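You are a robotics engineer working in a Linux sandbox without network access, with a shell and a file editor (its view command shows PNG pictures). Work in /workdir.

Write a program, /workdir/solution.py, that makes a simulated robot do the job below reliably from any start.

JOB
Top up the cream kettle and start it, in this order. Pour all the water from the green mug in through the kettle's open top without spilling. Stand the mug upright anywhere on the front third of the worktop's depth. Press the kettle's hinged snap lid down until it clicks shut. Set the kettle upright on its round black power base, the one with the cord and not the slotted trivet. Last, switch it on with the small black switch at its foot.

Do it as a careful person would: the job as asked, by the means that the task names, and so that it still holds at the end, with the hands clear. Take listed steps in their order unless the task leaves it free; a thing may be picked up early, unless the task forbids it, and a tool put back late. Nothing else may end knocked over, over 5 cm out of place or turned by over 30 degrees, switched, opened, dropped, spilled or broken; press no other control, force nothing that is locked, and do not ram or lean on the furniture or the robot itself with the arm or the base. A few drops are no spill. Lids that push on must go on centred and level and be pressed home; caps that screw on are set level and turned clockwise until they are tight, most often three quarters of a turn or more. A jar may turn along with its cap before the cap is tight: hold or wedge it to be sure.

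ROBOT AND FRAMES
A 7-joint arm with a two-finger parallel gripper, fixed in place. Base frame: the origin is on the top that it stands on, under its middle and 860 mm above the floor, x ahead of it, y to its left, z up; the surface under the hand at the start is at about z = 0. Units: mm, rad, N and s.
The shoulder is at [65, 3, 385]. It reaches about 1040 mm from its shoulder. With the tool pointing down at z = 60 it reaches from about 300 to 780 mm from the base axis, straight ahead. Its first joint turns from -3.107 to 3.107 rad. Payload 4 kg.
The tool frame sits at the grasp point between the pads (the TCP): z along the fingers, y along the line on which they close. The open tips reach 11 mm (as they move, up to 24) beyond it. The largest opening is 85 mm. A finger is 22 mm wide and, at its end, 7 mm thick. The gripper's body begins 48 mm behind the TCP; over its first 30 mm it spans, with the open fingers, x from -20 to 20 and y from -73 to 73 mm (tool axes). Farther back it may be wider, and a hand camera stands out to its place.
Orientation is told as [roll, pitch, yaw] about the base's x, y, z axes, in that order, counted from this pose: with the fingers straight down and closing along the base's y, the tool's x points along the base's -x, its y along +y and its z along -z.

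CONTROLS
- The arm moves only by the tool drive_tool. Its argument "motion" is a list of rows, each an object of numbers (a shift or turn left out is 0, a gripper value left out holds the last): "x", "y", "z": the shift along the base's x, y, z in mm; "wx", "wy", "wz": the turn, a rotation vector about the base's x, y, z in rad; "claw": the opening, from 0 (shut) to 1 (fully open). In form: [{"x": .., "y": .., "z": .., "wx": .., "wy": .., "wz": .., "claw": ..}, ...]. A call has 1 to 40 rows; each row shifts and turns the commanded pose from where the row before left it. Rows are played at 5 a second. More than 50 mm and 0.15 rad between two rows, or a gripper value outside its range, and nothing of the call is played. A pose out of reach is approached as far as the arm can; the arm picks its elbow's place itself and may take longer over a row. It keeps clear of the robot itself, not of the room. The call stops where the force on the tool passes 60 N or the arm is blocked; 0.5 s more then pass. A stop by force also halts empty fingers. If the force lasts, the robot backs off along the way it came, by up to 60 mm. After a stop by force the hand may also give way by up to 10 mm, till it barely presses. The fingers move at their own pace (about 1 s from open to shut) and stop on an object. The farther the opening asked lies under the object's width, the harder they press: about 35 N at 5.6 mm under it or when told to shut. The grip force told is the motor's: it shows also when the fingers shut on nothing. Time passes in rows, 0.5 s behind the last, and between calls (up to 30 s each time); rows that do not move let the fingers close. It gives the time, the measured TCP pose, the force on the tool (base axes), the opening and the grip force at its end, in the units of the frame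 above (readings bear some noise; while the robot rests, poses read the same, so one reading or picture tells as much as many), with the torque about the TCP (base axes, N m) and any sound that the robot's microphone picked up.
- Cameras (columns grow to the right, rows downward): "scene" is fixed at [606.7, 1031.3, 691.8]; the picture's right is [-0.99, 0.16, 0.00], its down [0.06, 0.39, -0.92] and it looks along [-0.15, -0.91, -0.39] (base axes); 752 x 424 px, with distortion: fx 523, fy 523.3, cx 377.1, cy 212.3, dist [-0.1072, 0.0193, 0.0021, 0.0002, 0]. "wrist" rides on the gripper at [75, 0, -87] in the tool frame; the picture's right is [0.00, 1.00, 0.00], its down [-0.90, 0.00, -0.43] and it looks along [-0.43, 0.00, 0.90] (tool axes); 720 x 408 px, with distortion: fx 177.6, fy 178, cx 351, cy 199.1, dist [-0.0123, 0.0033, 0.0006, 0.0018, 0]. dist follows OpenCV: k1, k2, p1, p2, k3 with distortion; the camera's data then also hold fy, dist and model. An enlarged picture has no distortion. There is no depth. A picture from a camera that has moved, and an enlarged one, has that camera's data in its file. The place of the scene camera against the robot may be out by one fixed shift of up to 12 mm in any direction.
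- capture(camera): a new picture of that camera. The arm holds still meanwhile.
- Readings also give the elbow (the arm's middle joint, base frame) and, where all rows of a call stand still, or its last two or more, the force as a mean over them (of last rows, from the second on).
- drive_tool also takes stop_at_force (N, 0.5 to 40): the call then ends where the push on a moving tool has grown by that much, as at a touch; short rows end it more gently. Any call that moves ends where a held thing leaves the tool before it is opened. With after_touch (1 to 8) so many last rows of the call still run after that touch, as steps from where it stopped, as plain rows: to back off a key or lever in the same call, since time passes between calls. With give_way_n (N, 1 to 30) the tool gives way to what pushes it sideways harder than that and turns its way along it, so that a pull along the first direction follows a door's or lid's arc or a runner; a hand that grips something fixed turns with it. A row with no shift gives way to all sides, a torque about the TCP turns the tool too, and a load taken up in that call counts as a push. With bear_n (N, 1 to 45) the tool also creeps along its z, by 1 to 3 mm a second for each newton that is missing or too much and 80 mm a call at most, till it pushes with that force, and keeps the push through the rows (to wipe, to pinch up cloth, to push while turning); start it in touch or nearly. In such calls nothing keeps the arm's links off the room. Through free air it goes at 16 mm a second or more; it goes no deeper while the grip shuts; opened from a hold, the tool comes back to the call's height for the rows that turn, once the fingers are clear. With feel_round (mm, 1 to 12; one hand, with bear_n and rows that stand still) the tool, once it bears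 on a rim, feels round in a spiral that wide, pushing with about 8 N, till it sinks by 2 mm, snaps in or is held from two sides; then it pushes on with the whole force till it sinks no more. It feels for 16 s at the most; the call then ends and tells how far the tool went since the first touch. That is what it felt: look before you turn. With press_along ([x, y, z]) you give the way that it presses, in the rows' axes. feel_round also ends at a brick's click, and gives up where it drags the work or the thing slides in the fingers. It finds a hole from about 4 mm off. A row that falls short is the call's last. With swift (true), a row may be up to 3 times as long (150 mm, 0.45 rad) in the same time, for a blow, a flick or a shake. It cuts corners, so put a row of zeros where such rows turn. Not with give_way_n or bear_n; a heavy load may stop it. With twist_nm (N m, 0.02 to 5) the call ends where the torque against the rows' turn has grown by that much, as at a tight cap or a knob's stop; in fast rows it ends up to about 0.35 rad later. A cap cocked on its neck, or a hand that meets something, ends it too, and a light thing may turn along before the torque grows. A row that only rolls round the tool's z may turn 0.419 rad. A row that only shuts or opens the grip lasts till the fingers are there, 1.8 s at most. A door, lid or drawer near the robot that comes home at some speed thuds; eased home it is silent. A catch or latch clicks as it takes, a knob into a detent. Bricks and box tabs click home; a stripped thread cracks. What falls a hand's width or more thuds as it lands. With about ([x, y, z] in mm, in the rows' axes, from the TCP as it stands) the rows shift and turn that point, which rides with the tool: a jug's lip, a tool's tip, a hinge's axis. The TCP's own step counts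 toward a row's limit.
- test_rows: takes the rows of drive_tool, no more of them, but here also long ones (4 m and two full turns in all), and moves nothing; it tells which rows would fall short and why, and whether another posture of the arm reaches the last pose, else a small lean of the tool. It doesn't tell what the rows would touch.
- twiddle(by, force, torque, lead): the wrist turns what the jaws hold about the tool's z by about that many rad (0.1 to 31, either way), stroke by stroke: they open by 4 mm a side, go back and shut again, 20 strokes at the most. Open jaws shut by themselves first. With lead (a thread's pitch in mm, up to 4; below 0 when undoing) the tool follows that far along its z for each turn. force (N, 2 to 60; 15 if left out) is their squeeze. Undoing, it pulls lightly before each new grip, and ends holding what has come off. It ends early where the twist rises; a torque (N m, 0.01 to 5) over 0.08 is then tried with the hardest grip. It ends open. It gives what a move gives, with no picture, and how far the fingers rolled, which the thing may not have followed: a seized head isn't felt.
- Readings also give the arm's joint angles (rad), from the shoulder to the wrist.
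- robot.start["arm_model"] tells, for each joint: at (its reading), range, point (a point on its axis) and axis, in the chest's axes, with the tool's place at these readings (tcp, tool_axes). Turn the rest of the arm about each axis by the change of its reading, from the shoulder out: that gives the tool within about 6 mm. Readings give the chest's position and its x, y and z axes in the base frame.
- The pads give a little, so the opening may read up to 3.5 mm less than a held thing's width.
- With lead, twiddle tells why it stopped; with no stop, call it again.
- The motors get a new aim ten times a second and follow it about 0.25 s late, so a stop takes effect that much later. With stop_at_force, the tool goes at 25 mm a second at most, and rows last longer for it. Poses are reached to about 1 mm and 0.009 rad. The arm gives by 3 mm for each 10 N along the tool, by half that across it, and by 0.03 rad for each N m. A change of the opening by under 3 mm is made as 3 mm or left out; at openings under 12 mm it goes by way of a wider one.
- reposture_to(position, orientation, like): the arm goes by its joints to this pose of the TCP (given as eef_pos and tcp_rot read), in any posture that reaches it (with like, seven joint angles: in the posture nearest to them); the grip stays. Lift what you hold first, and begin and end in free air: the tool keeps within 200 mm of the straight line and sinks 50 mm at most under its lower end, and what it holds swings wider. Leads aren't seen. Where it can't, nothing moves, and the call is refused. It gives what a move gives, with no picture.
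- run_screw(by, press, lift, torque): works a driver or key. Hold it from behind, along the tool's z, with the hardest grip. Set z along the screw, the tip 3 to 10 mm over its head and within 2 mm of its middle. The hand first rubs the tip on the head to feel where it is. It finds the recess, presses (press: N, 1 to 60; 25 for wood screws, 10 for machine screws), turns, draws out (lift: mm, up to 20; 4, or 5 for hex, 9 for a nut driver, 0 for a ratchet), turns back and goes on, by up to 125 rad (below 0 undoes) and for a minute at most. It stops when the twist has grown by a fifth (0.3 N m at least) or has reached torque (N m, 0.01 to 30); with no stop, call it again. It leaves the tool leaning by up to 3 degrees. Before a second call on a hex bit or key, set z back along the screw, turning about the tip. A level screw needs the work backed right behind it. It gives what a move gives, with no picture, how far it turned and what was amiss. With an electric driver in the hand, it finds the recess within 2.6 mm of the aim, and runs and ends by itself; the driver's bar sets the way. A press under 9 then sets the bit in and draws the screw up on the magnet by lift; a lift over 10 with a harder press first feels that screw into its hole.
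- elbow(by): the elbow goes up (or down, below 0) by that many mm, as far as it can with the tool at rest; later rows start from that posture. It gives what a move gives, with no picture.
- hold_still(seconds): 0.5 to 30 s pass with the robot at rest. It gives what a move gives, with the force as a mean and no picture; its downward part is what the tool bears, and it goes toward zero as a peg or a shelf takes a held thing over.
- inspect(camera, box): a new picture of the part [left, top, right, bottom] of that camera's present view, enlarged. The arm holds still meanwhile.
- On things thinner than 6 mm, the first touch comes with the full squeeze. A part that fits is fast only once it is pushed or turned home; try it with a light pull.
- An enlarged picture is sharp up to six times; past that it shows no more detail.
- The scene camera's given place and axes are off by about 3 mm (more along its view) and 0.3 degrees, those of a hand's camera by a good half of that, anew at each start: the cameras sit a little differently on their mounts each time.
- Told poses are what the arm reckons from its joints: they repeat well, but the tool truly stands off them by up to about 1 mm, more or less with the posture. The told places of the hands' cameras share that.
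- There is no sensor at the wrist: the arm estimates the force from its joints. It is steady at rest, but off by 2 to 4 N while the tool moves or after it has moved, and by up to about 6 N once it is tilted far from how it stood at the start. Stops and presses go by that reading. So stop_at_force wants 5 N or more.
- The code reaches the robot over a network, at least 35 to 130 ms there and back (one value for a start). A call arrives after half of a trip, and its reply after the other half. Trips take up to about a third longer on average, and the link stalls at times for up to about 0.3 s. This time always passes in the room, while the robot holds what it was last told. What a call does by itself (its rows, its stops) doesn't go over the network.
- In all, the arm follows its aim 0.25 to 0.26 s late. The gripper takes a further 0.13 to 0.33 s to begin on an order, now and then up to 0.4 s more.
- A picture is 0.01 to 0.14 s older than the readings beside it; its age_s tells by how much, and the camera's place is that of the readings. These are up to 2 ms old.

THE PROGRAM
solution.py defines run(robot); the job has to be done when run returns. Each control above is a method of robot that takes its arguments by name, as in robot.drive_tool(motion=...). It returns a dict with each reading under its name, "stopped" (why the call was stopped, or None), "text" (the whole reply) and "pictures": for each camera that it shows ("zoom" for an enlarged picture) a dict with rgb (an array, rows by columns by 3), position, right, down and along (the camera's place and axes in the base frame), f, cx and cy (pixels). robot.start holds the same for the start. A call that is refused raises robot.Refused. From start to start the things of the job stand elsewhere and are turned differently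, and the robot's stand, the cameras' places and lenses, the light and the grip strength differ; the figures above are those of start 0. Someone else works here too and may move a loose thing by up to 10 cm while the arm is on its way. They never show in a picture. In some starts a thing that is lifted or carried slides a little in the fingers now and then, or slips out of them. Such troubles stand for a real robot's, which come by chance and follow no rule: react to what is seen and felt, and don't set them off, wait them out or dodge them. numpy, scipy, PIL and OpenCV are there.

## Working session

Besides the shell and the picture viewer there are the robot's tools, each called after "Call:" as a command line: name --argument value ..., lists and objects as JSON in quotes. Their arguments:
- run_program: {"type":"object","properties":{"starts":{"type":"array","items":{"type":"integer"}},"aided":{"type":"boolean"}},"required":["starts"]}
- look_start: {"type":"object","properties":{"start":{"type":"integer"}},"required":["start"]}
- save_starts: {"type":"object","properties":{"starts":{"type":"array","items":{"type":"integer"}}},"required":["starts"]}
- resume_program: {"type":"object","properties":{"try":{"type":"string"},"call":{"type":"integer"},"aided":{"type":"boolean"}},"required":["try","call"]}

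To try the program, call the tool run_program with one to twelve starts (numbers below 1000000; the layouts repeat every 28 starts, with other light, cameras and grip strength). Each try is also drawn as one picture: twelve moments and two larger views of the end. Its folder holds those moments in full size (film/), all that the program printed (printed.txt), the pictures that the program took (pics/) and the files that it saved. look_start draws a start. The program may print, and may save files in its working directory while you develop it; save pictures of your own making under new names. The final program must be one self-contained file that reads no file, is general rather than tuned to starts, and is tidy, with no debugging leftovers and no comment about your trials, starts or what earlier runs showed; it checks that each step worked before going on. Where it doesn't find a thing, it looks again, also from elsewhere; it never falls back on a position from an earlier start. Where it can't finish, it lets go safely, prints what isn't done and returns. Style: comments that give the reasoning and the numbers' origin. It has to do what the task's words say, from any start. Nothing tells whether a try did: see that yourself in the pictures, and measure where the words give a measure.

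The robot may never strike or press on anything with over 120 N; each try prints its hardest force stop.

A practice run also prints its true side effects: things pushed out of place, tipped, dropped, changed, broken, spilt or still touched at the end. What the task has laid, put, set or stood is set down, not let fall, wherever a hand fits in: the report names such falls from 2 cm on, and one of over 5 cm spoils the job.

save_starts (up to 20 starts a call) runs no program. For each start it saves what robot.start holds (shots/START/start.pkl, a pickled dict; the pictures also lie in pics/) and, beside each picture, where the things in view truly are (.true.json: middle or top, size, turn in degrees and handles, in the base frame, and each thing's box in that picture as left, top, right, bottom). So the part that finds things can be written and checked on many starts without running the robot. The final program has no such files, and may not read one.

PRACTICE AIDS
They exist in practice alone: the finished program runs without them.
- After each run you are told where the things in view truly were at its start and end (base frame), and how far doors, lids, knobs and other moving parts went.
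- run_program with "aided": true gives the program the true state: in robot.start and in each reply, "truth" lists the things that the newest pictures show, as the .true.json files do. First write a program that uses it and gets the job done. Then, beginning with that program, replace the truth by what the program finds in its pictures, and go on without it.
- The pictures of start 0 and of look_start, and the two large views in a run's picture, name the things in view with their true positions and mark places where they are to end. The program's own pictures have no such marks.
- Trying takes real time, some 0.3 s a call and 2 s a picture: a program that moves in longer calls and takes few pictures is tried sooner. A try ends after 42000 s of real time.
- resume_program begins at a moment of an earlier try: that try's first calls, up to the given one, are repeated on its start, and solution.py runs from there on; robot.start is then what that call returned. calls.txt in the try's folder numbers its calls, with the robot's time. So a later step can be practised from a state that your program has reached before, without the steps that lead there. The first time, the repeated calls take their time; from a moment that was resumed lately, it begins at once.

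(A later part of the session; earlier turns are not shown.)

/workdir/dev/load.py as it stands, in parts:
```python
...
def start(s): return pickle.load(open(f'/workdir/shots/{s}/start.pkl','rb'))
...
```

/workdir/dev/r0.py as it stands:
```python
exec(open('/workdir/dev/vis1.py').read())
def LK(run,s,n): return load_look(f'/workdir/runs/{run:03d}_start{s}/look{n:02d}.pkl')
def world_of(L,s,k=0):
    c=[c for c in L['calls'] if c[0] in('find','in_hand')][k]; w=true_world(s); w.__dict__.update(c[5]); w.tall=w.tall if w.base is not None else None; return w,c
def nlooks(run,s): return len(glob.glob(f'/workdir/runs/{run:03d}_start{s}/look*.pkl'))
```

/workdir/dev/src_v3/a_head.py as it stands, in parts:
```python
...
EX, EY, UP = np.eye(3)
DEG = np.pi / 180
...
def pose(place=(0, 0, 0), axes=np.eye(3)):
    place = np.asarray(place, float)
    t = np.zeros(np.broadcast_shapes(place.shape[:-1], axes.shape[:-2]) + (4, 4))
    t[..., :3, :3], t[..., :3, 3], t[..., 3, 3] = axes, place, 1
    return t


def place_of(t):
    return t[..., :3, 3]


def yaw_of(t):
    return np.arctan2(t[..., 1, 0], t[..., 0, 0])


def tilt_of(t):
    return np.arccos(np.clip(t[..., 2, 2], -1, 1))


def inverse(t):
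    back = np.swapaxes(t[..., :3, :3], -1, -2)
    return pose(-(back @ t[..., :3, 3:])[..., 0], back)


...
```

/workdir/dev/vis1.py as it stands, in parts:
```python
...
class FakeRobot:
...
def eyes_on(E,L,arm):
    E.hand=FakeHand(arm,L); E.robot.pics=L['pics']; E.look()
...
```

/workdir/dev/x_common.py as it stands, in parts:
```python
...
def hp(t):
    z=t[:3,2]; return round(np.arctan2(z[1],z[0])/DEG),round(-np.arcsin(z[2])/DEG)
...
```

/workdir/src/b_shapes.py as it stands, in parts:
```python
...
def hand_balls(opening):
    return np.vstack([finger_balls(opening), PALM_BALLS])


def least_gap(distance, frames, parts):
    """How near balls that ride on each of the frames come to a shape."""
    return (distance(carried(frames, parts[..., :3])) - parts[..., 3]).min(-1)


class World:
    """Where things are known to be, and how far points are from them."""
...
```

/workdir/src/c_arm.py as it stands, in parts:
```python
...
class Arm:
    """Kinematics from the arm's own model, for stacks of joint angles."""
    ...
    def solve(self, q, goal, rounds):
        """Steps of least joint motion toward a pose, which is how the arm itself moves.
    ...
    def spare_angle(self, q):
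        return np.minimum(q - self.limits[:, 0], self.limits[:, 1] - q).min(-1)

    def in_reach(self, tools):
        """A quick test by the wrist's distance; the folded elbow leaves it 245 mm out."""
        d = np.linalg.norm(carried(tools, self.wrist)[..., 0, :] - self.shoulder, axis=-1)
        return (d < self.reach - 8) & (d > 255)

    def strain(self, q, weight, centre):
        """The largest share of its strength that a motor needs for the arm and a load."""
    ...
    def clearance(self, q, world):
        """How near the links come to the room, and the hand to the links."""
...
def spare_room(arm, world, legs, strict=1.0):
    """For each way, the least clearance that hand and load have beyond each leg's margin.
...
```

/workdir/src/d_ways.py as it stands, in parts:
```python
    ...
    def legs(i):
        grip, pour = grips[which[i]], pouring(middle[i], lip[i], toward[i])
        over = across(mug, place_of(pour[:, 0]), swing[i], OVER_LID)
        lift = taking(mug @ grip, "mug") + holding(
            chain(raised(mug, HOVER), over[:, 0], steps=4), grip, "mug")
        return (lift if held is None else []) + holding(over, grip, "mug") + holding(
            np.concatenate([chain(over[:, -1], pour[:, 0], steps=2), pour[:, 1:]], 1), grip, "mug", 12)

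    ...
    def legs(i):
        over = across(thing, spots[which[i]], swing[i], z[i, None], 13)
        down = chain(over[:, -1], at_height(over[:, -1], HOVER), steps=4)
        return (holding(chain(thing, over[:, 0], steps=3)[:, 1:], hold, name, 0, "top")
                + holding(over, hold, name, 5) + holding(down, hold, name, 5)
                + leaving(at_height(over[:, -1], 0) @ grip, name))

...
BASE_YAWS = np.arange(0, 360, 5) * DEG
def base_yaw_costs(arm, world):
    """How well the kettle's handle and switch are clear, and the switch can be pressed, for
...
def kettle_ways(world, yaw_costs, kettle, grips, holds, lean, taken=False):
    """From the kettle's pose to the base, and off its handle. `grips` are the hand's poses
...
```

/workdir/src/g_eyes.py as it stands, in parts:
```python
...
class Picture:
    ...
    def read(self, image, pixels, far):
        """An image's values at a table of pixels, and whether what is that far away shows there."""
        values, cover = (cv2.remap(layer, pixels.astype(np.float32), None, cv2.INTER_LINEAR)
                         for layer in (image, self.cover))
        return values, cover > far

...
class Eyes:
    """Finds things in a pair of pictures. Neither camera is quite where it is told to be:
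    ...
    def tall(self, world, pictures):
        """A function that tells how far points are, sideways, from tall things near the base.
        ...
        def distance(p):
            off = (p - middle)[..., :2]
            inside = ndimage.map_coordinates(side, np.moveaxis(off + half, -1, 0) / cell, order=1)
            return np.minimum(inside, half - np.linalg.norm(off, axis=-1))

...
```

View /workdir/runs/039_start588/film.png

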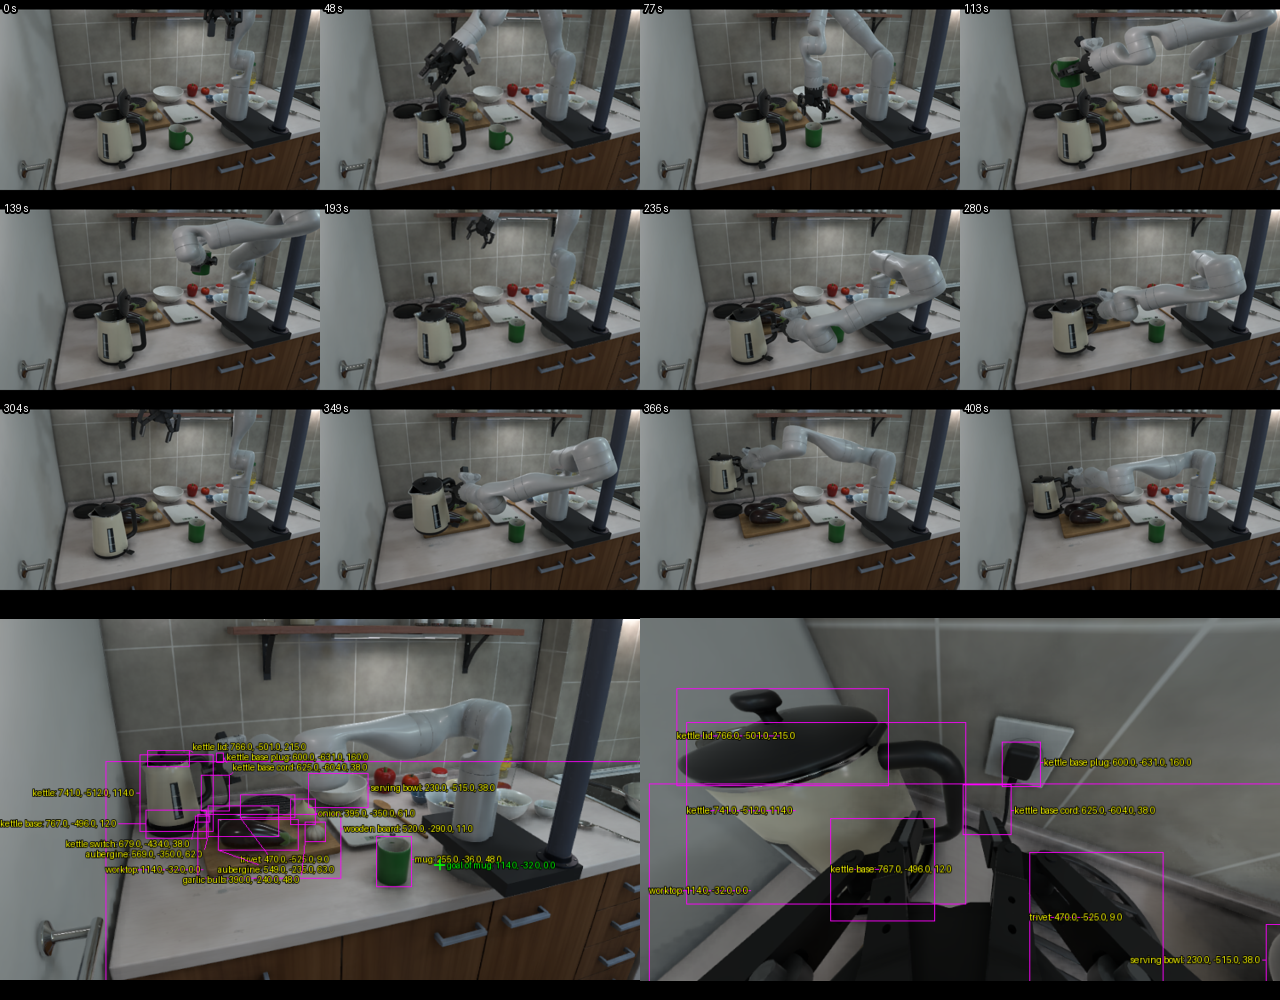

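```bash
cd /workdir && export OMP_NUM_THREADS=1 OPENBLAS_NUM_THREADS=1 && cat > dev/t27.py <<'EOF'
exec(open('/workdir/dev/r0.py').read())
def state(run,s,n):
    arm=Arm(start(s%28)); ps=[]
    for k in range(1,n+1):
        L=LK(run,s,k)
        if 'find_base' in L['by']:
            c=[c for c in L['calls'] if c[1]=='base'][0]
            E=Eyes(FakeRobot(),None); E.__dict__.update(L['state']); E.mounts=list(E.mounts); eyes_on(E,L,arm); ps.append(E.pictures[0]); wb=World(); wb.__dict__.update(c[5]); wb.base=c[4]; Eb=E
        if L['by'][-2]=='come_to': kc=[c for c in L['calls'] if c[1]=='kettle'][0][4]
    c=[c for c in L['calls'] if c[0]=='in_hand'][0]; w=World(); w.__dict__.update(c[5]); w.tall=Eb.tall(wb,ps[-2:]); w.kettle=kc
    return arm,w,L,c[4]
if __name__=='__main__':
    run,s,n=map(int,sys.argv[1:4])
    arm,w,L,thing=state(run,s,n); hold=inverse(thing)@L['tool']; print('q',L['q'],'hold',place_of(hold),hp(hold),'thing',place_of(thing),yaw_of(thing)/DEG,tilt_of(thing)/DEG)
    grip=WRENCH_GRIPS[np.argmin(np.linalg.norm(WRENCH_GRIPS[:,:3,2]-hold[:3,2],axis=1))]
    yc=base_yaw_costs(arm,w); print('yaws',(BASE_YAWS[np.isfinite(yc)]/DEG).round())
    cost,f=kettle_ways(w,yc,thing,grip[None],hold[None],float(sys.argv[4])*DEG,True)
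    i=np.nonzero(np.isfinite(cost))[0]; legs=f(i); print(len(i))
    for k,leg in enumerate(legs):
        h=least_gap(lambda p:w.distance(p,leg.touch),leg.path,hand_balls(leg.opening)); print(k,'reach',arm.in_reach(leg.path).all(1).astype(int),'\n hand',h.min(1).round())
        if leg.load:
            parts,held,touch=leg.load
            print(' load',least_gap(lambda p:w.distance(p,touch),leg.path@np.broadcast_to(held,(len(i),4,4))[:,None],parts).min(1).round())
    r=spare_room(arm,w,legs,.5); print('room',r.round())
    ok=np.nonzero(r>0)[0]
    for j in ok:
        path=np.concatenate([l.path for l in legs],1)[j]; q=L['q']; Q=[]
        for p in path:
            q,fine=arm.solve(q,p,4); Q.append(q)
        Q=np.array(Q); print(j,round(yaw_of(legs[2].path[j,0]@inverse(hold))/DEG),'spare',arm.spare_angle(Q).min().round(2),'clear',arm.clearance(Q,w).round(),'strain',arm.strain(Q[:15],15,place_of(path[:15]@inverse(hold)@pose(60*UP))).max().round(2))
EOF
python3 dev/t27.py 39 588 25 0
```

```text
q [ 0.05  1.42  1.27  1.3  -0.01  0.13 -1.72] hold [123.6   10.65 127.31] (79, 22) thing [ 774.94 -512.87  147.44] -156.01297522808298 6.455513484848749
yaws [120. 125. 130. 135. 140. 145. 150. 155. 160. 165. 170. 175. 180. 185. 190. 195. 200. 205. 210. 215. 220. 225. 230. 235. 240. 245. 250. 255. 260. 265. 270. 275.]
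32
0 reach [0 0 0 0 0 0 0 0 0 0 1 1 1 1 1 1 1 1 1 1 1 1 1 1 1 1 1 1 1 1 1 0] 
 hand [-31. -15.   1.  19.  37.  55.  56.  56.  56.  56.  56.  56.  56.  56.  56.  56.  56.  56.  56.  47.  38.  30.  23.  17.  12.   8.   5.   2.  -5. -13. -19. -25.]
 load [59. 59. 59. 59. 59. 59. 59. 59. 59. 59. 59. 59. 59. 59. 59. 59. 59. 59. 59. 59. 57. 54. 47. 40. 34. 29. 25. 22. 19. 18. 17. 16.]
1 reach [0 0 0 0 0 0 0 0 0 0 1 1 1 1 1 1 1 1 1 1 1 1 1 1 1 1 1 1 1 1 1 0] 
 hand [-31. -15.   1.  19.  37.  55.  74.  81.  83.  84.  84.  84.  85.  73.  61.  50.  42.  36.  36.  38.  29.  24.  21.  15.  10.   8.   5.   2.  -5. -13. -19. -25.]
 load [48. 47. 47. 47. 49. 49. 49. 49. 49. 49. 49. 46. 44. 44. 44. 44. 44. 47. 49. 49. 49. 49. 47. 40. 34. 29. 25. 22. 19. 18. 18. 18.]
2 reach [0 0 0 0 0 0 0 0 0 0 0 1 1 1 1 1 1 1 1 1 1 1 1 1 1 1 1 1 1 1 0 0] 
 hand [-31. -15.   1.  19.  30.  30.  31.  33.  35.  39.  43.  43.  43.  44.  48.  51.  40.  33.  30.  32.  23.  15.  11.   6.  -1.   4.   1.  -3.  -9. -13. -20. -25.]
3 reach [0 0 0 0 0 0 0 0 0 1 1 1 1 1 1 1 1 1 1 1 1 1 1 1 1 1 1 1 1 0 0 0] 
 hand [-92. -69. -44. -18.   8.  33.  28.  22.  20.  20.  20.  22.  26.  29.  33.  36.  39.  33.  32.  24.  12.   6.  -1.  -9.  -9. -17. -17. -16. -27. -31. -38. -50.]
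room [ -1.  -1.  -1.  -1.  -1.  -1.  -1.  -1.  -1.  -1.  -1.  19.  23.  26.  30.  33.  36.  30.  27.  21.   9.   3.  -4. -12.  -4.  -7. -20. -14. -13.  -1.  -1.  -1.]
11 175 spare 0.51 clear [80. 80. 80. 80. 80. 80. 80. 80. 80. 80. 80. 80. 80. 80. 80. 70. 54. 38. 26.] strain 1.1
12 180 spare 0.57 clear [80. 80. 80. 80. 80. 80. 80. 80. 80. 80. 80. 80. 80. 80. 80. 72. 65. 49. 33.] strain 1.06
13 -175 spare 0.59 clear [80. 80. 80. 80. 80. 80. 80. 80. 80. 80. 80. 80. 80. 80. 80. 78. 80. 65. 47.] strain 1.04
14 -170 spare 0.6 clear [80. 80. 80. 80. 80. 80. 80. 80. 80. 80. 80. 80. 80. 80. 80. 80. 80. 80. 68.] strain 1.02
15 -165 spare 0.61 clear [80. 80. 80. 80. 80. 80. 80. 80. 80. 80. 80. 80. 80. 80. 80. 80. 80. 80. 80.] strain 1.02
16 -160 spare 0.6 clear [80. 80. 80. 80. 80. 80. 80. 80. 80. 80. 80. 80. 80. 80. 80. 80. 80. 80. 80.] strain 1.02
17 -155 spare 0.6 clear [80. 80. 80. 80. 80. 80. 80. 80. 80. 80. 80. 80. 80. 80. 80. 80. 80. 80. 80.] strain 1.02
18 -150 spare 0.6 clear [80. 80. 80. 80. 80. 80. 80. 80. 80. 80. 80. 80. 80. 80. 80. 80. 80. 80. 80.] strain 1.02
19 -145 spare 0.62 clear [80. 80. 80. 80. 80. 80. 80. 80. 80. 80. 80. 80. 80. 80. 80. 80. 80. 80. 80.] strain 1.02
20 -140 spare 0.64 clear [80. 80. 80. 80. 80. 80. 80. 80. 80. 80. 80. 80. 80. 80. 80. 80. 80. 80. 80.] strain 1.04
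21 -135 spare 0.67 clear [80. 80. 80. 80. 80. 80. 80. 80. 80. 80. 80. 80. 80. 80. 80. 80. 80. 80. 80.] strain 1.07
```

```bash
cd /workdir && cut -c1-170 runs/039_start594/spy.txt | grep -v "^    plan\|room \[" | head -150
```

```text
    LOOK 1 call 2 run>run>survey
    LOOK 2 call 6 run>run>survey
    LOOK 3 call 8 run>survey>look
    find mug at [389  32   0] chg - ERR - q 0.36 [731 534] 2.7s lid 82
    find kettle at [699 -14   0] chg - ERR - q 0.46 [ 833 1312] 3.7s lid 82
    LOOK 4 call 12 shift>come_to>look
    find mug at [387  31   0] chg [-1 -1  0] [0 0 1] ERR - q 0.36 [1479  532] 0.1s lid 82
  13 grasp drive 29.1 [413  13 151] F [-1  2  0] w 85.3 0   
  14 grasp drive 33.3 [387  32  66] F [0 3 1] w 85.3 0   
  15 shift drive 35.1 [387  32  66] F [1 1 3] w 78.5 40   
  16 shift drive 36.9 [387  32  91] F [-1  2 -3] w 78.5 41   
    LOOK 5 call 18 shift>check_hold>look
    in_hand mug at [389  31  25] chg [ 2 -1  0] [-1 -1  1] ERR - q 0.35 [1995  441] 0.1s tilt 1
  19 shift drive 40.4 [376 -20  93] F [ 0  4 -1] w 77.5 41   
  20 set_down drive 41.6 [376 -20  93] F [-1  2 -3] w 77.5 41 stopped in row 3: the force on the tool changed by as much a  
    TROUBLE a move was stopped: stopped in row 3: the force on the tool changed by as much as was asked; the commanded pose now lies on the row's line, as far along as th
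    LOOK 6 call 22 run>free_hand>look
    in_hand mug at [381 -20   0] chg [  5   1 -27] [ 0 -2  6] ERR - q 0.29 [1985  339] 0.1s tilt 2
  23 put_down drive 43.5 [378 -20 118] F [-1  1 -4] w 77.5 41   
    LOOK 7 call 25 free_hand>put_down>look
    in_hand mug at [381 -21  25] chg [0 0 0] [0 0 0] ERR - q 0.32 [2001  343] 0.1s tilt 1
  26 put_down drive 45.0 [377 -20 118] F [-1  2 -4] w 77.5 41   
  27 put_down drive 46.1 [378 -21 119] F [-1  2 -4] w 77.5 42   
    LOOK 8 call 29 free_hand>put_down>look
    in_hand mug at [381 -21  25] chg [0 0 0] [0 0 0] ERR - q 0.33 [1984  349] 0.1s tilt 0
  30 set_down drive 48.0 [379 -21 107] F [ 0  3 -5] w 77.5 41   
  31 put_down drive 51.0 [379 -21  94] F [ 0  2 -2] w 77.5 41 stopped in row 12: the force on the tool changed by as much   
  32 put_down drive 52.1 [379 -21  94] F [0 2 0] w 85.3 0   
  33 let_go drive 56.3 [411 -17 178] F [-2  1  0] w 85.3 0   
    LOOK 9 call 37 run>run>survey
    LOOK 10 call 39 run>survey>look
    find mug at [382 -19   0] chg [0 2 0] [0 0 0] ERR - q 0.36 [678 463] 0.1s lid 82
    find kettle at [700 -15   0] chg [ 1 -1  0] [0 0 0] ERR - q 0.47 [ 863 1310] 0.1s lid 82
    LOOK 11 call 48 pour>come_to>look
    find mug at [381 -23   0] chg [-2 -4  0] [0 0 1] ERR - q 0.45 [712 449] 0.1s lid 82
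  49 grasp drive 82.6 [428  51  84] F [-1  3  0] w 85.3 0   
  50 grasp drive 86.7 [383 -18  50] F [0 3 0] w 85.3 0   
  51 pour drive 88.6 [383 -18  50] F [0 4 1] w 76.5 41   
  52 pour drive 90.3 [383 -20  75] F [ 0  2 -4] w 76.5 42   
  53 pour drive 93.9 [383 -19 385] F [-1  3 -4] w 76.5 41   
    LOOK 12 call 55 pour>check_hold>look
    in_hand mug at [379 -26 337] chg [-2 -3  1] [-2  1  0] ERR - q 0.27 [2244  403] 0.1s tilt 3
  56 pour drive 98.3 [717  13 385] F [ 0  2 -5] w 76.5 42   
    LOOK 13 call 58 pour>check_hold>look
    in_hand mug at [717   7 336] chg [-1 -1  1] [-1  0  1] ERR - q 0.27 [2188   74] 0.1s tilt 1
  59 pour drive 102.4 [726  24 347] F [ 2  1 -5] w 76.5 41   
    LOOK 14 call 61 pour>check_hold>look
    in_hand mug at [749  47 310] chg [-2  0  0] [ 12  15 -20] ERR - q 0.22 [2168  136] 2.1s tilt 44
    TROUBLE the mug has slid in the fingers
  62 retreat drive 107.8 [717  12 384] F [ 1  2 -6] w 76.5 42   
    LOOK 15 call 64 run>free_hand>look
    in_hand mug at [717   6 335] chg [ 0 -1  0] [-1  0 21] ERR - q 0.27 [2132   75] 1.5s tilt 1
  65 put_down drive 110.8 [717  11 385] F [ 2  2 -4] w 76.5 41   
  66 put_down drive 116.0 [319 -15 385] F [ 0  4 -4] w 76.5 42   
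    LOOK 16 call 68 free_hand>put_down>look
    in_hand mug at [319 -19 335] chg [1 0 0] [ 0 -1  2] ERR - q 0.26 [2184  248] 0.1s tilt 2
  69 carry drive 120.5 [320 -15  74] F [-1  2 -3] w 76.5 42   
    LOOK 17 call 71 free_hand>put_down>look
    in_hand mug at [319 -21  24] chg [ 0 -2  0] [-1  0 24] ERR - q 0.24 [2188   58] 2.2s tilt 1
  72 set_down drive 124.5 [319 -16  64] F [ 0  3 -4] w 76.5 42   
  73 put_down drive 127.5 [320 -16  51] F [-1  3 -4] w 76.5 41 stopped in row 12: the force on the tool changed by as much   
  74 put_down drive 128.6 [320 -16  51] F [0 3 0] w 85.3 0   
  75 let_go drive 132.9 [345  62  88] F [0 3 0] w 85.3 0   
    LOOK 18 call 84 run>run>survey
    LOOK 19 call 86 run>survey>look
    find mug at [320 -17   0] chg [1 5 0] [0 0 4] ERR - q 0.28 [733 400] 0.1s lid 82
    find kettle at [699 -14   0] chg [0 0 0] [0 0 0] ERR - q 0.48 [ 863 1310] 0.1s lid 82
    LOOK 20 call 96 pour>come_to>look
    find mug at [318 -21   0] chg [-2 -4  0] [0 0 0] ERR - q 0.46 [645 262] 0.1s lid 82
  97 grasp drive 173.5 [344  68  72] F [ 1  4 -1] w 85.3 0   
  98 grasp drive 177.7 [319 -16  49] F [ 0  4 -1] w 85.3 0   
  99 pour drive 179.6 [320 -16  49] F [1 4 0] w 76.8 41   
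  100 pour drive 181.8 [320 -16  74] F [ 0  4 -5] w 77.5 42   
  101 pour drive 185.4 [320 -16 385] F [ 1  4 -4] w 77.5 42   
    LOOK 21 call 103 pour>check_hold>look
    in_hand mug at [319 -20 314] chg [  0   1 -22] [-3  1  2] ERR - q 0.25 [1880  154] 0.5s tilt 3
    TROUBLE the mug has slid in the fingers
    LOOK 22 call 105 run>free_hand>look
    in_hand mug at [319 -20 314] chg [0 0 0] [ 0  0 -1] ERR - q 0.26 [1856  140] 0.1s tilt 3
  106 put_down drive 187.6 [319 -20 386] F [-1  2 -5] w 77.5 42   
  107 put_down drive 188.8 [318 -20 384] F [ 0  3 -4] w 77.5 42   
    LOOK 23 call 109 free_hand>put_down>look
    in_hand mug at [318 -19 313] chg [0 1 0] [1 0 1] ERR - q 0.27 [1855  120] 0.1s tilt 1
  110 carry drive 193.0 [318 -20  96] F [ 0  4 -3] w 77.5 42   
    LOOK 24 call 112 free_hand>put_down>look
    in_hand mug at [319 -19  25] chg [0 2 0] [1 0 3] ERR - q 0.26 [1821  178] 0.1s tilt 1
  113 set_down drive 194.8 [319 -20  85] F [ 0  3 -4] w 77.5 42   
  114 put_down drive 197.8 [318 -20  74] F [ 1  4 -3] w 77.5 42 stopped in row 12: the force on the tool changed by as much   
  115 put_down drive 198.7 [318 -20  74] F [1 4 1] w 85.3 0   
  116 let_go drive 202.9 [342  63 100] F [ 0  3 -1] w 85.3 0   
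    LOOK 25 call 120 run>run>survey
    LOOK 26 call 122 run>survey>look
    find mug at [320 -17   0] chg [2 3 0] [0 0 6] ERR - q 0.27 [773 394] 0.1s lid 82
    find kettle at [699 -16   0] chg [ 0 -2  0] [0 0 0] ERR - q 0.46 [ 784 1314] 0.1s lid 82
    LOOK 27 call 126 pour>come_to>look
    find mug at [318 -17   0] chg [-1 -1  0] [0 0 1] ERR - q 0.40 [759 374] 0.1s lid 82
  127 grasp drive 216.5 [358  61  84] F [0 4 1] w 85.3 0   
  128 grasp drive 220.7 [320 -14  50] F [-2  3  0] w 85.3 0   
  129 pour drive 222.4 [321 -13  50] F [-1  3  1] w 77.9 41   
  130 pour drive 224.1 [320 -14  75] F [-1  2 -4] w 77.9 41   
  131 pour drive 227.7 [320 -13 386] F [ 0  2 -4] w 77.2 37   
    LOOK 28 call 133 pour>check_hold>look
    in_hand mug at [318 -19 335] chg [ 1 -2 -1] [-2  0 -1] ERR - q 0.27 [2276  258] 0.1s tilt 2
  134 pour drive 232.5 [711  19 384] F [ 2  2 -6] w 77.2 38   
    LOOK 29 call 136 pour>check_hold>look
    in_hand mug at [710  14 333] chg [-2  0 -1] [-2  1  3] ERR - q 0.26 [2264  146] 0.1s tilt 2
  137 pour drive 236.5 [713  35 348] F [ 0  2 -4] w 77.2 38   
    LOOK 30 call 139 pour>check_hold>look
    in_hand mug at [719  66 308] chg [-1  0 -1] [ -4 -11  13] ERR - q 0.24 [2212  132] 1.6s tilt 43
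    TROUBLE the mug has slid in the fingers
  140 retreat drive 241.5 [711  20 385] F [ 0  4 -6] w 77.2 38   
    LOOK 31 call 142 run>free_hand>look
    in_hand mug at [711  14 335] chg [0 0 0] [ 0 -1  0] ERR - q 0.26 [2234  153] 0.1s tilt 2
  143 put_down drive 243.1 [711  18 385] F [ 2  3 -7] w 77.2 38   
  144 put_down drive 248.1 [319 -16 386] F [-1  4 -5] w 77.2 38   
    LOOK 32 call 146 free_hand>put_down>look
    in_hand mug at [318 -20 335] chg [ 1 -1  0] [-1 -1 -1] ERR - q 0.26 [2276  181] 0.1s tilt 1
  147 carry drive 252.7 [320 -16  75] F [ 0  3 -4] w 77.2 38   
    LOOK 33 call 149 free_hand>put_down>look
    in_hand mug at [319 -21  24] chg [ 1 -2  0] [-1 -1 -4] ERR - q 0.24 [2260  223] 1.5s tilt 2
  150 set_down drive 256.0 [320 -16  64] F [ 1  4 -4] w 77.2 38   
  151 put_down drive 258.8 [320 -16  52] F [ 0  3 -2] w 77.2 38 stopped in row 11: the force on the tool changed by as much   
  152 put_down drive 259.9 [320 -16  53] F [-1  5  1] w 85.3 0   
  153 let_go drive 264.1 [344  63  90] F [0 4 0] w 85.3 0   
    LOOK 34 call 164 run>run>survey
    LOOK 35 call 166 run>survey>look
    find mug at [321 -16   0] chg [3 3 0] [0 0 4] ERR - q 0.27 [709 400] 0.1s lid 82
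    find kettle at [699 -14   0] chg [0 2 0] [0 0 0] ERR - q 0.46 [ 823 1305] 0.1s lid 82
    LOOK 36 call 177 pour>come_to>look
    find mug at [319 -19   0] chg [-2 -4  0] [ 0  0 -7] ERR - q 0.44 [668  45] 0.1s lid 82
  178 grasp drive 308.6 [341  70  71] F [-1  4  1] w 85.3 0   
  179 grasp drive 312.7 [320 -15  49] F [ 0  3 -1] w 85.3 0   
  180 pour drive 314.4 [320 -15  49] F [-1  5  0] w 76.5 41   
  181 pour drive 316.1 [320 -14  74] F [ 0  3 -4] w 76.5 41   
  182 pour drive 319.7 [320 -14 384] F [ 1  4 -6] w 76.5 41   
    LOOK 37 call 184 pour>check_hold>look
    in_hand mug at [319 -18 336] chg [0 1 1] [-1  0 -1] ERR - q 0.32 [1656  236] 0.1s tilt 1
  185 pour drive 324.5 [703  19 383] F [ 2  3 -7] w 76.5 42   
    LOOK 38 call 187 pour>check_hold>look
    in_hand mug at [703  17 330] chg [-1  3 -4] [ 0  0 -6] ERR - q 0.30 [1671   76] 0.1s tilt 1
  188 pour drive 328.1 [706  34 382] F [ 2  2 -6] w 76.5 42   
    LOOK 39 call 190 pour>check_hold>look
    in_hand mug at [713  70 343] chg [-1 -1 -1] [ 0  3 -3] ERR - q 0.28 [1712  134] 0.1s tilt 45
  191 pour drive 332.9 [703  15 374] F [ 2  3 -5] w 76.5 42   
  192 run hold_ 336.0 [703  16 374] F [ 2  3 -5] w 76.5 42   
    LOOK 40 call 194 run>pour>look
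    in_hand mug at [714  65 390] chg [ 3  1 -4] [-3  3 -1] ERR - q 0.26 [1901  211] 0.1s tilt 110
  195 retreat drive 341.6 [703  19 384] F [ 1  2 -5] w 76.5 42   
    LOOK 41 call 197 run>stand_mug>look
    in_hand mug at [704  12 332] chg [-1 -1  1] [0 0 0] ERR - q 0.29 [1927   66] 0.1s tilt 4
```

```bash
cd /workdir && cut -c1-150 runs/039_start594/spy.txt | awk '/find_base/{f=1} f' | grep -v "room \[" | head -75
```

```text
    LOOK 48 call 236 clear_base>find_base>look
    find base at [ 786 -542    0] chg - ERR - q 0.39 [210 159] 0.6s lid 0
    plan plan view 1.73 0.0s
    LOOK 49 call 241 clear_base>find_base>look
    find base at [ 787 -543    0] chg [ 0 -1  0] [0 0 0] ERR - q 0.35 [294 159] 0.1s lid 0
    plan make_ready seat_kettle 1.78 0.2s
    plan make_ready seat_kettle 0.14 0.2s
    plan make_ready seat_kettle 2.04 0.1s
    plan make_ready seat_kettle 0.08 0.2s
    plan make_ready seat_kettle 1.89 0.2s
    plan make_ready seat_kettle 0.08 0.2s
    plan make_ready seat_kettle 1.65 0.2s
    plan make_ready seat_kettle 0.08 0.2s
    plan make_ready seat_kettle 2.06 0.1s
    plan make_ready seat_kettle 0.09 0.2s
    plan make_ready seat_kettle 1.68 0.1s
    plan make_ready seat_kettle 0.09 0.2s
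    plan make_ready seat_kettle 1.74 0.2s
    plan make_ready seat_kettle 0.09 0.3s
    plan make_ready seat_kettle 1.83 0.2s
    plan make_ready seat_kettle 0.14 0.3s
    plan make_ready seat_kettle 1.97 0.2s
    plan make_ready seat_kettle 0.13 0.2s
    plan make_ready seat_kettle 2.82 0.2s
  247 come_to drive 428.3 [554  22 141] F [ 3  2 -2] w 45.9 0   
    LOOK 50 call 249 seat_kettle>come_to>look
    watch mug at [318 -20   0] chg [1 2 0] [  0   0 -43] ERR - q 0.23 [966 394] 2.1s
    find kettle at [700 -17   0] chg [ 1 -2  0] [0 0 0] ERR - q 0.35 [2220  210] 0.1s lid 0
  250 grasp drive 431.9 [555  18 142] F [ 2  4 -2] w 45.9 0   
  251 grasp drive 436.1 [585 -64 123] F [ 2  3 -3] w 45.9 0   
  252 seat_kett drive 437.6 [585 -64 123] F [ 3  4 -1] w 24.1 41   
  253 seat_kett drive 440.2 [584 -65 143] F [ 2  1 -4] w 30.3 35   
  254 seat_kett drive 443.9 [585 -64 272] F [  2   3 -16] w 34.0 26   
    LOOK 51 call 256 seat_kettle>check_hold>look
    in_hand kettle at None chg - ERR - q 0.04 [1588  200] 3.1s tilt None
    TROUBLE the kettle is not seen in the hand
    LOOK 52 call 258 run>free_hand>look
    in_hand kettle at [667 -59 111] chg [-23 -12 -21] [ 15   3 -38] ERR - q 0.28 [2020  162] 2.8s tilt 13
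    plan plan put_down 2.39 0.6s
  259 put_down drive 452.7 [559 -44 254] F [  2   4 -17] w 34.0 25   
  260 put_down drive 454.5 [540 -34 254] F [  4   4 -18] w 34.0 24   
    LOOK 53 call 262 free_hand>put_down>look
    in_hand kettle at [643  -1 110] chg [-6 21 -1] [4 1 4] ERR - q 0.35 [2070  916] 0.1s tilt 4
  263 carry drive 457.3 [538 -25 170] F [  2   3 -17] w 34.7 25   
    LOOK 54 call 265 free_hand>put_down>look
    in_hand kettle at [640   8  24] chg [0 9 0] [1 0 3] ERR - q 0.32 [2150  964] 0.1s tilt 2
  266 set_down drive 459.8 [536 -21 159] F [  3   4 -18] w 34.7 24   
  267 put_down drive 463.0 [535 -21 147] F [  3   3 -12] w 34.7 24 stopped in row 13: the force on the tool changed by as much   
  268 put_down drive 464.9 [534 -20 144] F [ 2  4 -1] w 49.0 0   
  269 put_down drive 468.5 [517  -9 124] F [ 2  3 -3] w 49.0 0   
  270 put_down drive 469.8 [517  -9 124] F [ 2  3 -3] w 45.6 0   
  271 let_go drive 473.9 [509  80 142] F [ 1  4 -1] w 45.6 0   
    plan plan view 0.86 0.0s
  280 view drive 493.6 [617 -96 506] F [ 0  2 -3] w 85.3 0   
    LOOK 55 call 282 run>run>survey
    LOOK 56 call 284 run>survey>look
    find kettle at [641  12   0] chg [0 2 0] [0 0 1] ERR - q 0.40 [ 572 1284] 0.1s lid 0
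    plan plan view 0.99 0.0s
    LOOK 57 call 289 clear_base>find_base>look
    find base at [ 787 -543    0] chg [0 0 0] [0 0 0] ERR - q 0.38 [210 158] 0.1s lid 0
    plan plan view 1.83 0.0s
    LOOK 58 call 295 clear_base>find_base>look
    find base at [ 787 -541    0] chg [0 2 0] [0 0 0] ERR - q 0.34 [329 158] 0.1s lid 0
    plan make_ready seat_kettle 1.91 0.1s
    plan make_ready seat_kettle 0.10 0.2s
    plan make_ready seat_kettle 1.92 0.1s
    plan make_ready seat_kettle 0.09 0.2s
    plan make_ready seat_kettle 1.74 0.1s
    plan make_ready seat_kettle 0.12 0.2s
    plan make_ready seat_kettle 2.10 0.2s
    plan make_ready seat_kettle 0.12 0.2s
    plan make_ready seat_kettle 2.24 0.1s
    plan make_ready seat_kettle 0.09 0.2s
    plan make_ready seat_kettle 1.63 0.1s
    plan make_ready seat_kettle 0.16 0.2s
```

```bash
cd /workdir && for s in 593 629; do echo == $s; cut -c1-140 runs/039_start$s/spy.txt | awk '/find_base/{exit} 1' | grep -B9 -A5 "TROUBLE" | grep -v "plan\|LOOK"; done; grep -h "in_hand" runs/039_*/spy.txt | wc -l; cat dev/lk.py
```

```text
== 593
    find mug at [331 -37   0] chg [0 2 0] [0 0 0] ERR - q 0.26 [1477   81] 0.1s lid 82
  18 grasp drive 47.4 [360 -46 151] F [ 3  1 -1] w 85.3 0   
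  19 grasp drive 51.5 [331 -36  65] F [ 2 -2  0] w 85.3 0   
  20 shift drive 53.2 [330 -37  66] F [ 2 -1  1] w 76.8 27   
  21 shift drive 54.9 [330 -36  91] F [ 2  0 -6] w 76.8 27   
    in_hand mug at [333 -37  26] chg [ 3 -1  0] [-1 -2  0] ERR - q 0.30 [1910   28] 0.1s tilt 2
  24 shift drive 60.3 [360 -20  92] F [2 0 0] w 78.5 27   
  25 set_down drive 61.6 [360 -19  92] F [ 1  0 -4] w 78.5 27 stopped in row 4: the force on the tool changed by as much a  
    TROUBLE a move was stopped: stopped in row 4: the force on the tool changed by as much as was asked; the commanded pose now lies on the 
    in_hand mug at [362 -17   0] chg [  2   2 -26] [ 1 -1 -4] ERR - q 0.27 [2086  203] 0.6s tilt 1
  28 put_down drive 66.0 [362 -18 117] F [ 2  0 -4] w 78.5 27   
== 629
    find mug at [418 -34   0] chg [0 0 0] [0 0 0] ERR - q 0.35 [1492  463] 0.1s lid 82
  16 grasp drive 37.6 [424 -65 151] F [-1 -1 -3] w 85.3 0   
  17 grasp drive 41.8 [418 -34  66] F [0 1 2] w 85.3 0   
  18 shift drive 43.5 [418 -34  66] F [1 1 1] w 78.4 26   
  19 shift drive 45.4 [418 -34  90] F [ 1  1 -5] w 77.6 24   
    in_hand mug at [418 -37   2] chg [  1  -2 -22] [-1  0  7] ERR - q 0.32 [2084  432] 0.1s tilt 1
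    TROUBLE the mug has slid in the fingers
    in_hand mug at [418 -37   2] chg [0 0 0] [0 0 0] ERR - q 0.34 [2079  417] 0.1s tilt 1
  24 put_down drive 47.7 [419 -36 114] F [ 0  1 -4] w 77.6 25   
  25 put_down drive 48.9 [418 -36 112] F [ 0  1 -4] w 77.6 25   
--
    find mug at [427 -24   0] chg [ 0 -1  0] [0 0 3] ERR - q 0.36 [748 267] 0.1s lid 82
  67 grasp drive 131.2 [453  60  84] F [-1 -1  2] w 85.3 0   
  68 grasp drive 135.4 [428 -19  50] F [-1  1  2] w 85.3 0   
  69 pour drive 137.3 [428 -19  50] F [-1  1  2] w 78.0 27   
  70 pour drive 139.9 [428 -20  75] F [-1  2  1] w 78.8 28   
  71 pour drive 144.2 [428 -19 384] F [-1  1 -4] w 78.8 27   
    in_hand mug at [426 -22 310] chg [  0   1 -24] [-2  1 -2] ERR - q 0.26 [2166    0] 1.0s tilt 3
    TROUBLE the mug has slid in the fingers
    in_hand mug at [426 -22 310] chg [-1  0  0] [ 0  0 -1] ERR - q 0.25 [2198    0] 0.1s tilt 3
  76 put_down drive 147.4 [427 -21 384] F [-1  2 -2] w 78.8 27   
  77 put_down drive 149.2 [426 -22 384] F [-1  1 -5] w 78.8 27   
178
import sys,pickle,cv2,numpy as np
sys.path.insert(0,'/workdir/dev'); from mont import mont
ims=[]
for a in sys.argv[2:]:
    d,n=a.split(':'); L=pickle.load(open(f'/workdir/runs/{d}/look{int(n):02d}.pkl','rb'))
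    for c in ('wrist','scene'):
        im=cv2.imdecode(L['pics'][c]['rgb'],1)[...,::-1].copy(); ims.append(im)
mont(ims,sys.argv[1],2,360)
```

```bash
cd /workdir && cut -c1-150 runs/039_start594/spy.txt | awk '/LOOK 58/{f=1} f' | grep -v "room \[" | awk '/plan make_ready/{printf "%s ", $4; next} 1' | head -70 | cut -c1-400
```

```text
    LOOK 58 call 295 clear_base>find_base>look
    find base at [ 787 -541    0] chg [0 2 0] [0 0 0] ERR - q 0.34 [329 158] 0.1s lid 0
1.91 0.10 1.92 0.09 1.74 0.12 2.10 0.12 2.24 0.09 1.63 0.16 None 0.12 2.06 0.09 1.59   298 come_to drive 520.6 [536   0 273] F [ 1  2 -1] w 46.2 0   
    LOOK 59 call 300 shift>come_to>look
    find kettle at [638   9   0] chg [-3 -2  0] [ 0  0 -1] ERR - q 0.42 [ 996 1274] 0.1s lid 0
  301 grasp drive 522.1 [533  -2 274] F [ 1  3 -1] w 46.2 0   
  302 grasp drive 526.2 [541  -1 184] F [ 2  1 -1] w 46.2 0   
  303 shift drive 527.8 [542   0 184] F [3 1 0] w 23.5 42   
  304 shift drive 530.5 [608 -43 189] F [  1   2 -11] w 23.5 42   
  305 shift drive 531.9 [609 -43 186] F [-1  0 -5] w 23.5 42   
  306 shift drive 533.2 [609 -43 185] F [ 1  2 -1] w 46.2 0   
  307 let_go drive 537.4 [602 -45 275] F [ 0  1 -1] w 46.2 0   
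    LOOK 60 call 309 make_ready>shift>look
    find kettle at [704 -24   0] chg [-3  0  0] [0 0 0] ERR - q 0.44 [1002 1217] 0.1s lid 0
1.71     LOOK 61 call 314 seat_kettle>come_to>look
    find kettle at [706 -25   0] chg [ 2 -1  0] [0 0 0] ERR - q 0.35 [2220  150] 0.1s lid 0
  315 grasp drive 545.4 [567  31 142] F [ 3  3 -1] w 46.2 0   
  316 grasp drive 549.6 [584 -55 123] F [2 3 0] w 46.2 0   
  317 seat_kett drive 551.1 [585 -55 123] F [ 4  4 -1] w 24.1 41   
  318 seat_kett drive 553.7 [584 -55 139] F [  1   4 -16] w 28.9 41   
  319 seat_kett drive 556.6 [585 -55 273] F [  3   3 -16] w 34.0 39   
    LOOK 62 call 321 seat_kettle>check_hold>look
    in_hand kettle at [686 -28 129] chg [-2 31 -2] [ 2 -1 13] ERR - q 0.22 [2568  176] 2.5s tilt 13
    plan plan seat_kettle None 0.0s
    TROUBLE there is no clear way to reach the base
    LOOK 63 call 323 run>free_hand>look
    in_hand kettle at [687 -39 126] chg [  0 -11  -2] [-5  0  1] ERR - q 0.22 [2700  245] 2.3s tilt 17
    plan plan put_down 0.00 0.1s
  324 put_down drive 564.9 [574 -93 255] F [  2   4 -16] w 35.7 35   
  325 put_down drive 566.0 [573 -93 255] F [  2   4 -17] w 35.7 35   
    LOOK 64 call 327 free_hand>put_down>look
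    in_hand kettle at [686 -53 123] chg [  6 -12   2] [-5 -3 -1] ERR - q 0.20 [3042  561] 2.5s tilt 6
  328 carry drive 570.9 [ 574 -107  152] F [  2   3 -17] w 34.3 34   
    LOOK 65 call 330 free_hand>put_down>look
    in_hand kettle at [695 -73  26] chg [  3 -22  -4] [-5  0 -6] ERR - q 0.18 [2982  530] 2.6s tilt 5
  331 set_down drive 575.5 [ 578 -117  140] F [  3   4 -16] w 34.0 34   
  332 put_down drive 579.0 [ 577 -117  126] F [  2   4 -14] w 34.0 34 stopped in row 14: the force on the tool changed by as much   
  333 put_down drive 580.1 [ 578 -117  125] F [ 1  3 -5] w 47.9 0   
  334 put_down drive 583.4 [ 576 -109  122] F [ 2  3 -2] w 47.9 0   
  335 put_down drive 584.7 [ 576 -109  122] F [ 2  3 -2] w 45.2 0   
  336 let_go drive 588.8 [552 -24 142] F [ 3  4 -3] w 45.2 0   
    plan plan view 0.99 0.1s
  341 view drive 599.2 [403  61 506] F [ 1  3 -2] w 85.3 0   
    LOOK 66 call 343 run>run>survey
    LOOK 67 call 345 run>survey>look
    find kettle at [698 -77   0] chg [ 2 -5  0] [ 0  0 -1] ERR - q 0.47 [ 893 1157] 0.1s lid 0
    plan plan view 1.06 0.0s
    LOOK 68 call 354 clear_base>find_base>look
    find base at [ 786 -543    0] chg [-1 -2  0] [0 0 0] ERR - q 0.33 [210 135] 0.1s lid 0
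    plan plan view 2.02 0.0s
    LOOK 69 call 359 clear_base>find_base>look
    find base at [ 787 -543    0] chg [ 1 -1  0] [0 0 0] ERR - q 0.31 [294 135] 0.1s lid 0
None None None None None None None None None None None None None None None None None None None None None None None None None None None None None None None None None None None None None None None None None None None None None None None None None None None None None None None None None None None None None None None None None None None None None None None None None None None None None None None None 
    plan plan view 1.02 0.1s
    LOOK 70 call 365 run>run>survey
    LOOK 71 call 367 run>survey>look
    find kettle at [698 -77   0] chg [0 0 0] [0 0 0] ERR - q 0.45 [ 915 1157] 0.1s lid 0
    plan plan view 1.21 0.0s
    LOOK 72 call 374 clear_base>find_base>look
    find base at [ 786 -543    0] chg [-1  0  0] [0 0 0] ERR - q 0.35 [159 135] 0.1s lid 0
    plan plan view 1.80 0.0s
    LOOK 73 call 379 clear_base>find_base>look
    find base at [ 787 -543    0] chg [2 0 0] [0 0 0] ERR - q 0.33 [294 135] 0.1s lid 0
None None None None None None None None None None None None None None None None None None None None None None None None None None None None None None None None None None None None None None None None None None None None None None None None None None None None None None None None None None None None None None None None None None None None None None None None None None None None None None None None 
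    plan plan view 0.99 0.0s
    LOOK 74 call 384 run>run>survey
    LOOK 75 call 386 run>survey>look
    find kettle at [699 -74   0] chg [1 3 0] [0 0 0] ERR - q 0.45 [ 730 1158] 0.1s lid 0
    plan plan view 1.12 0.0s
    LOOK 76 call 394 clear_base>find_base>look
```

```bash
cd /workdir && python3 dev/lk.py view/a.png 039_start594:51 039_start594:53 039_start588:24 039_start588:25
```

```text
(no output)
```

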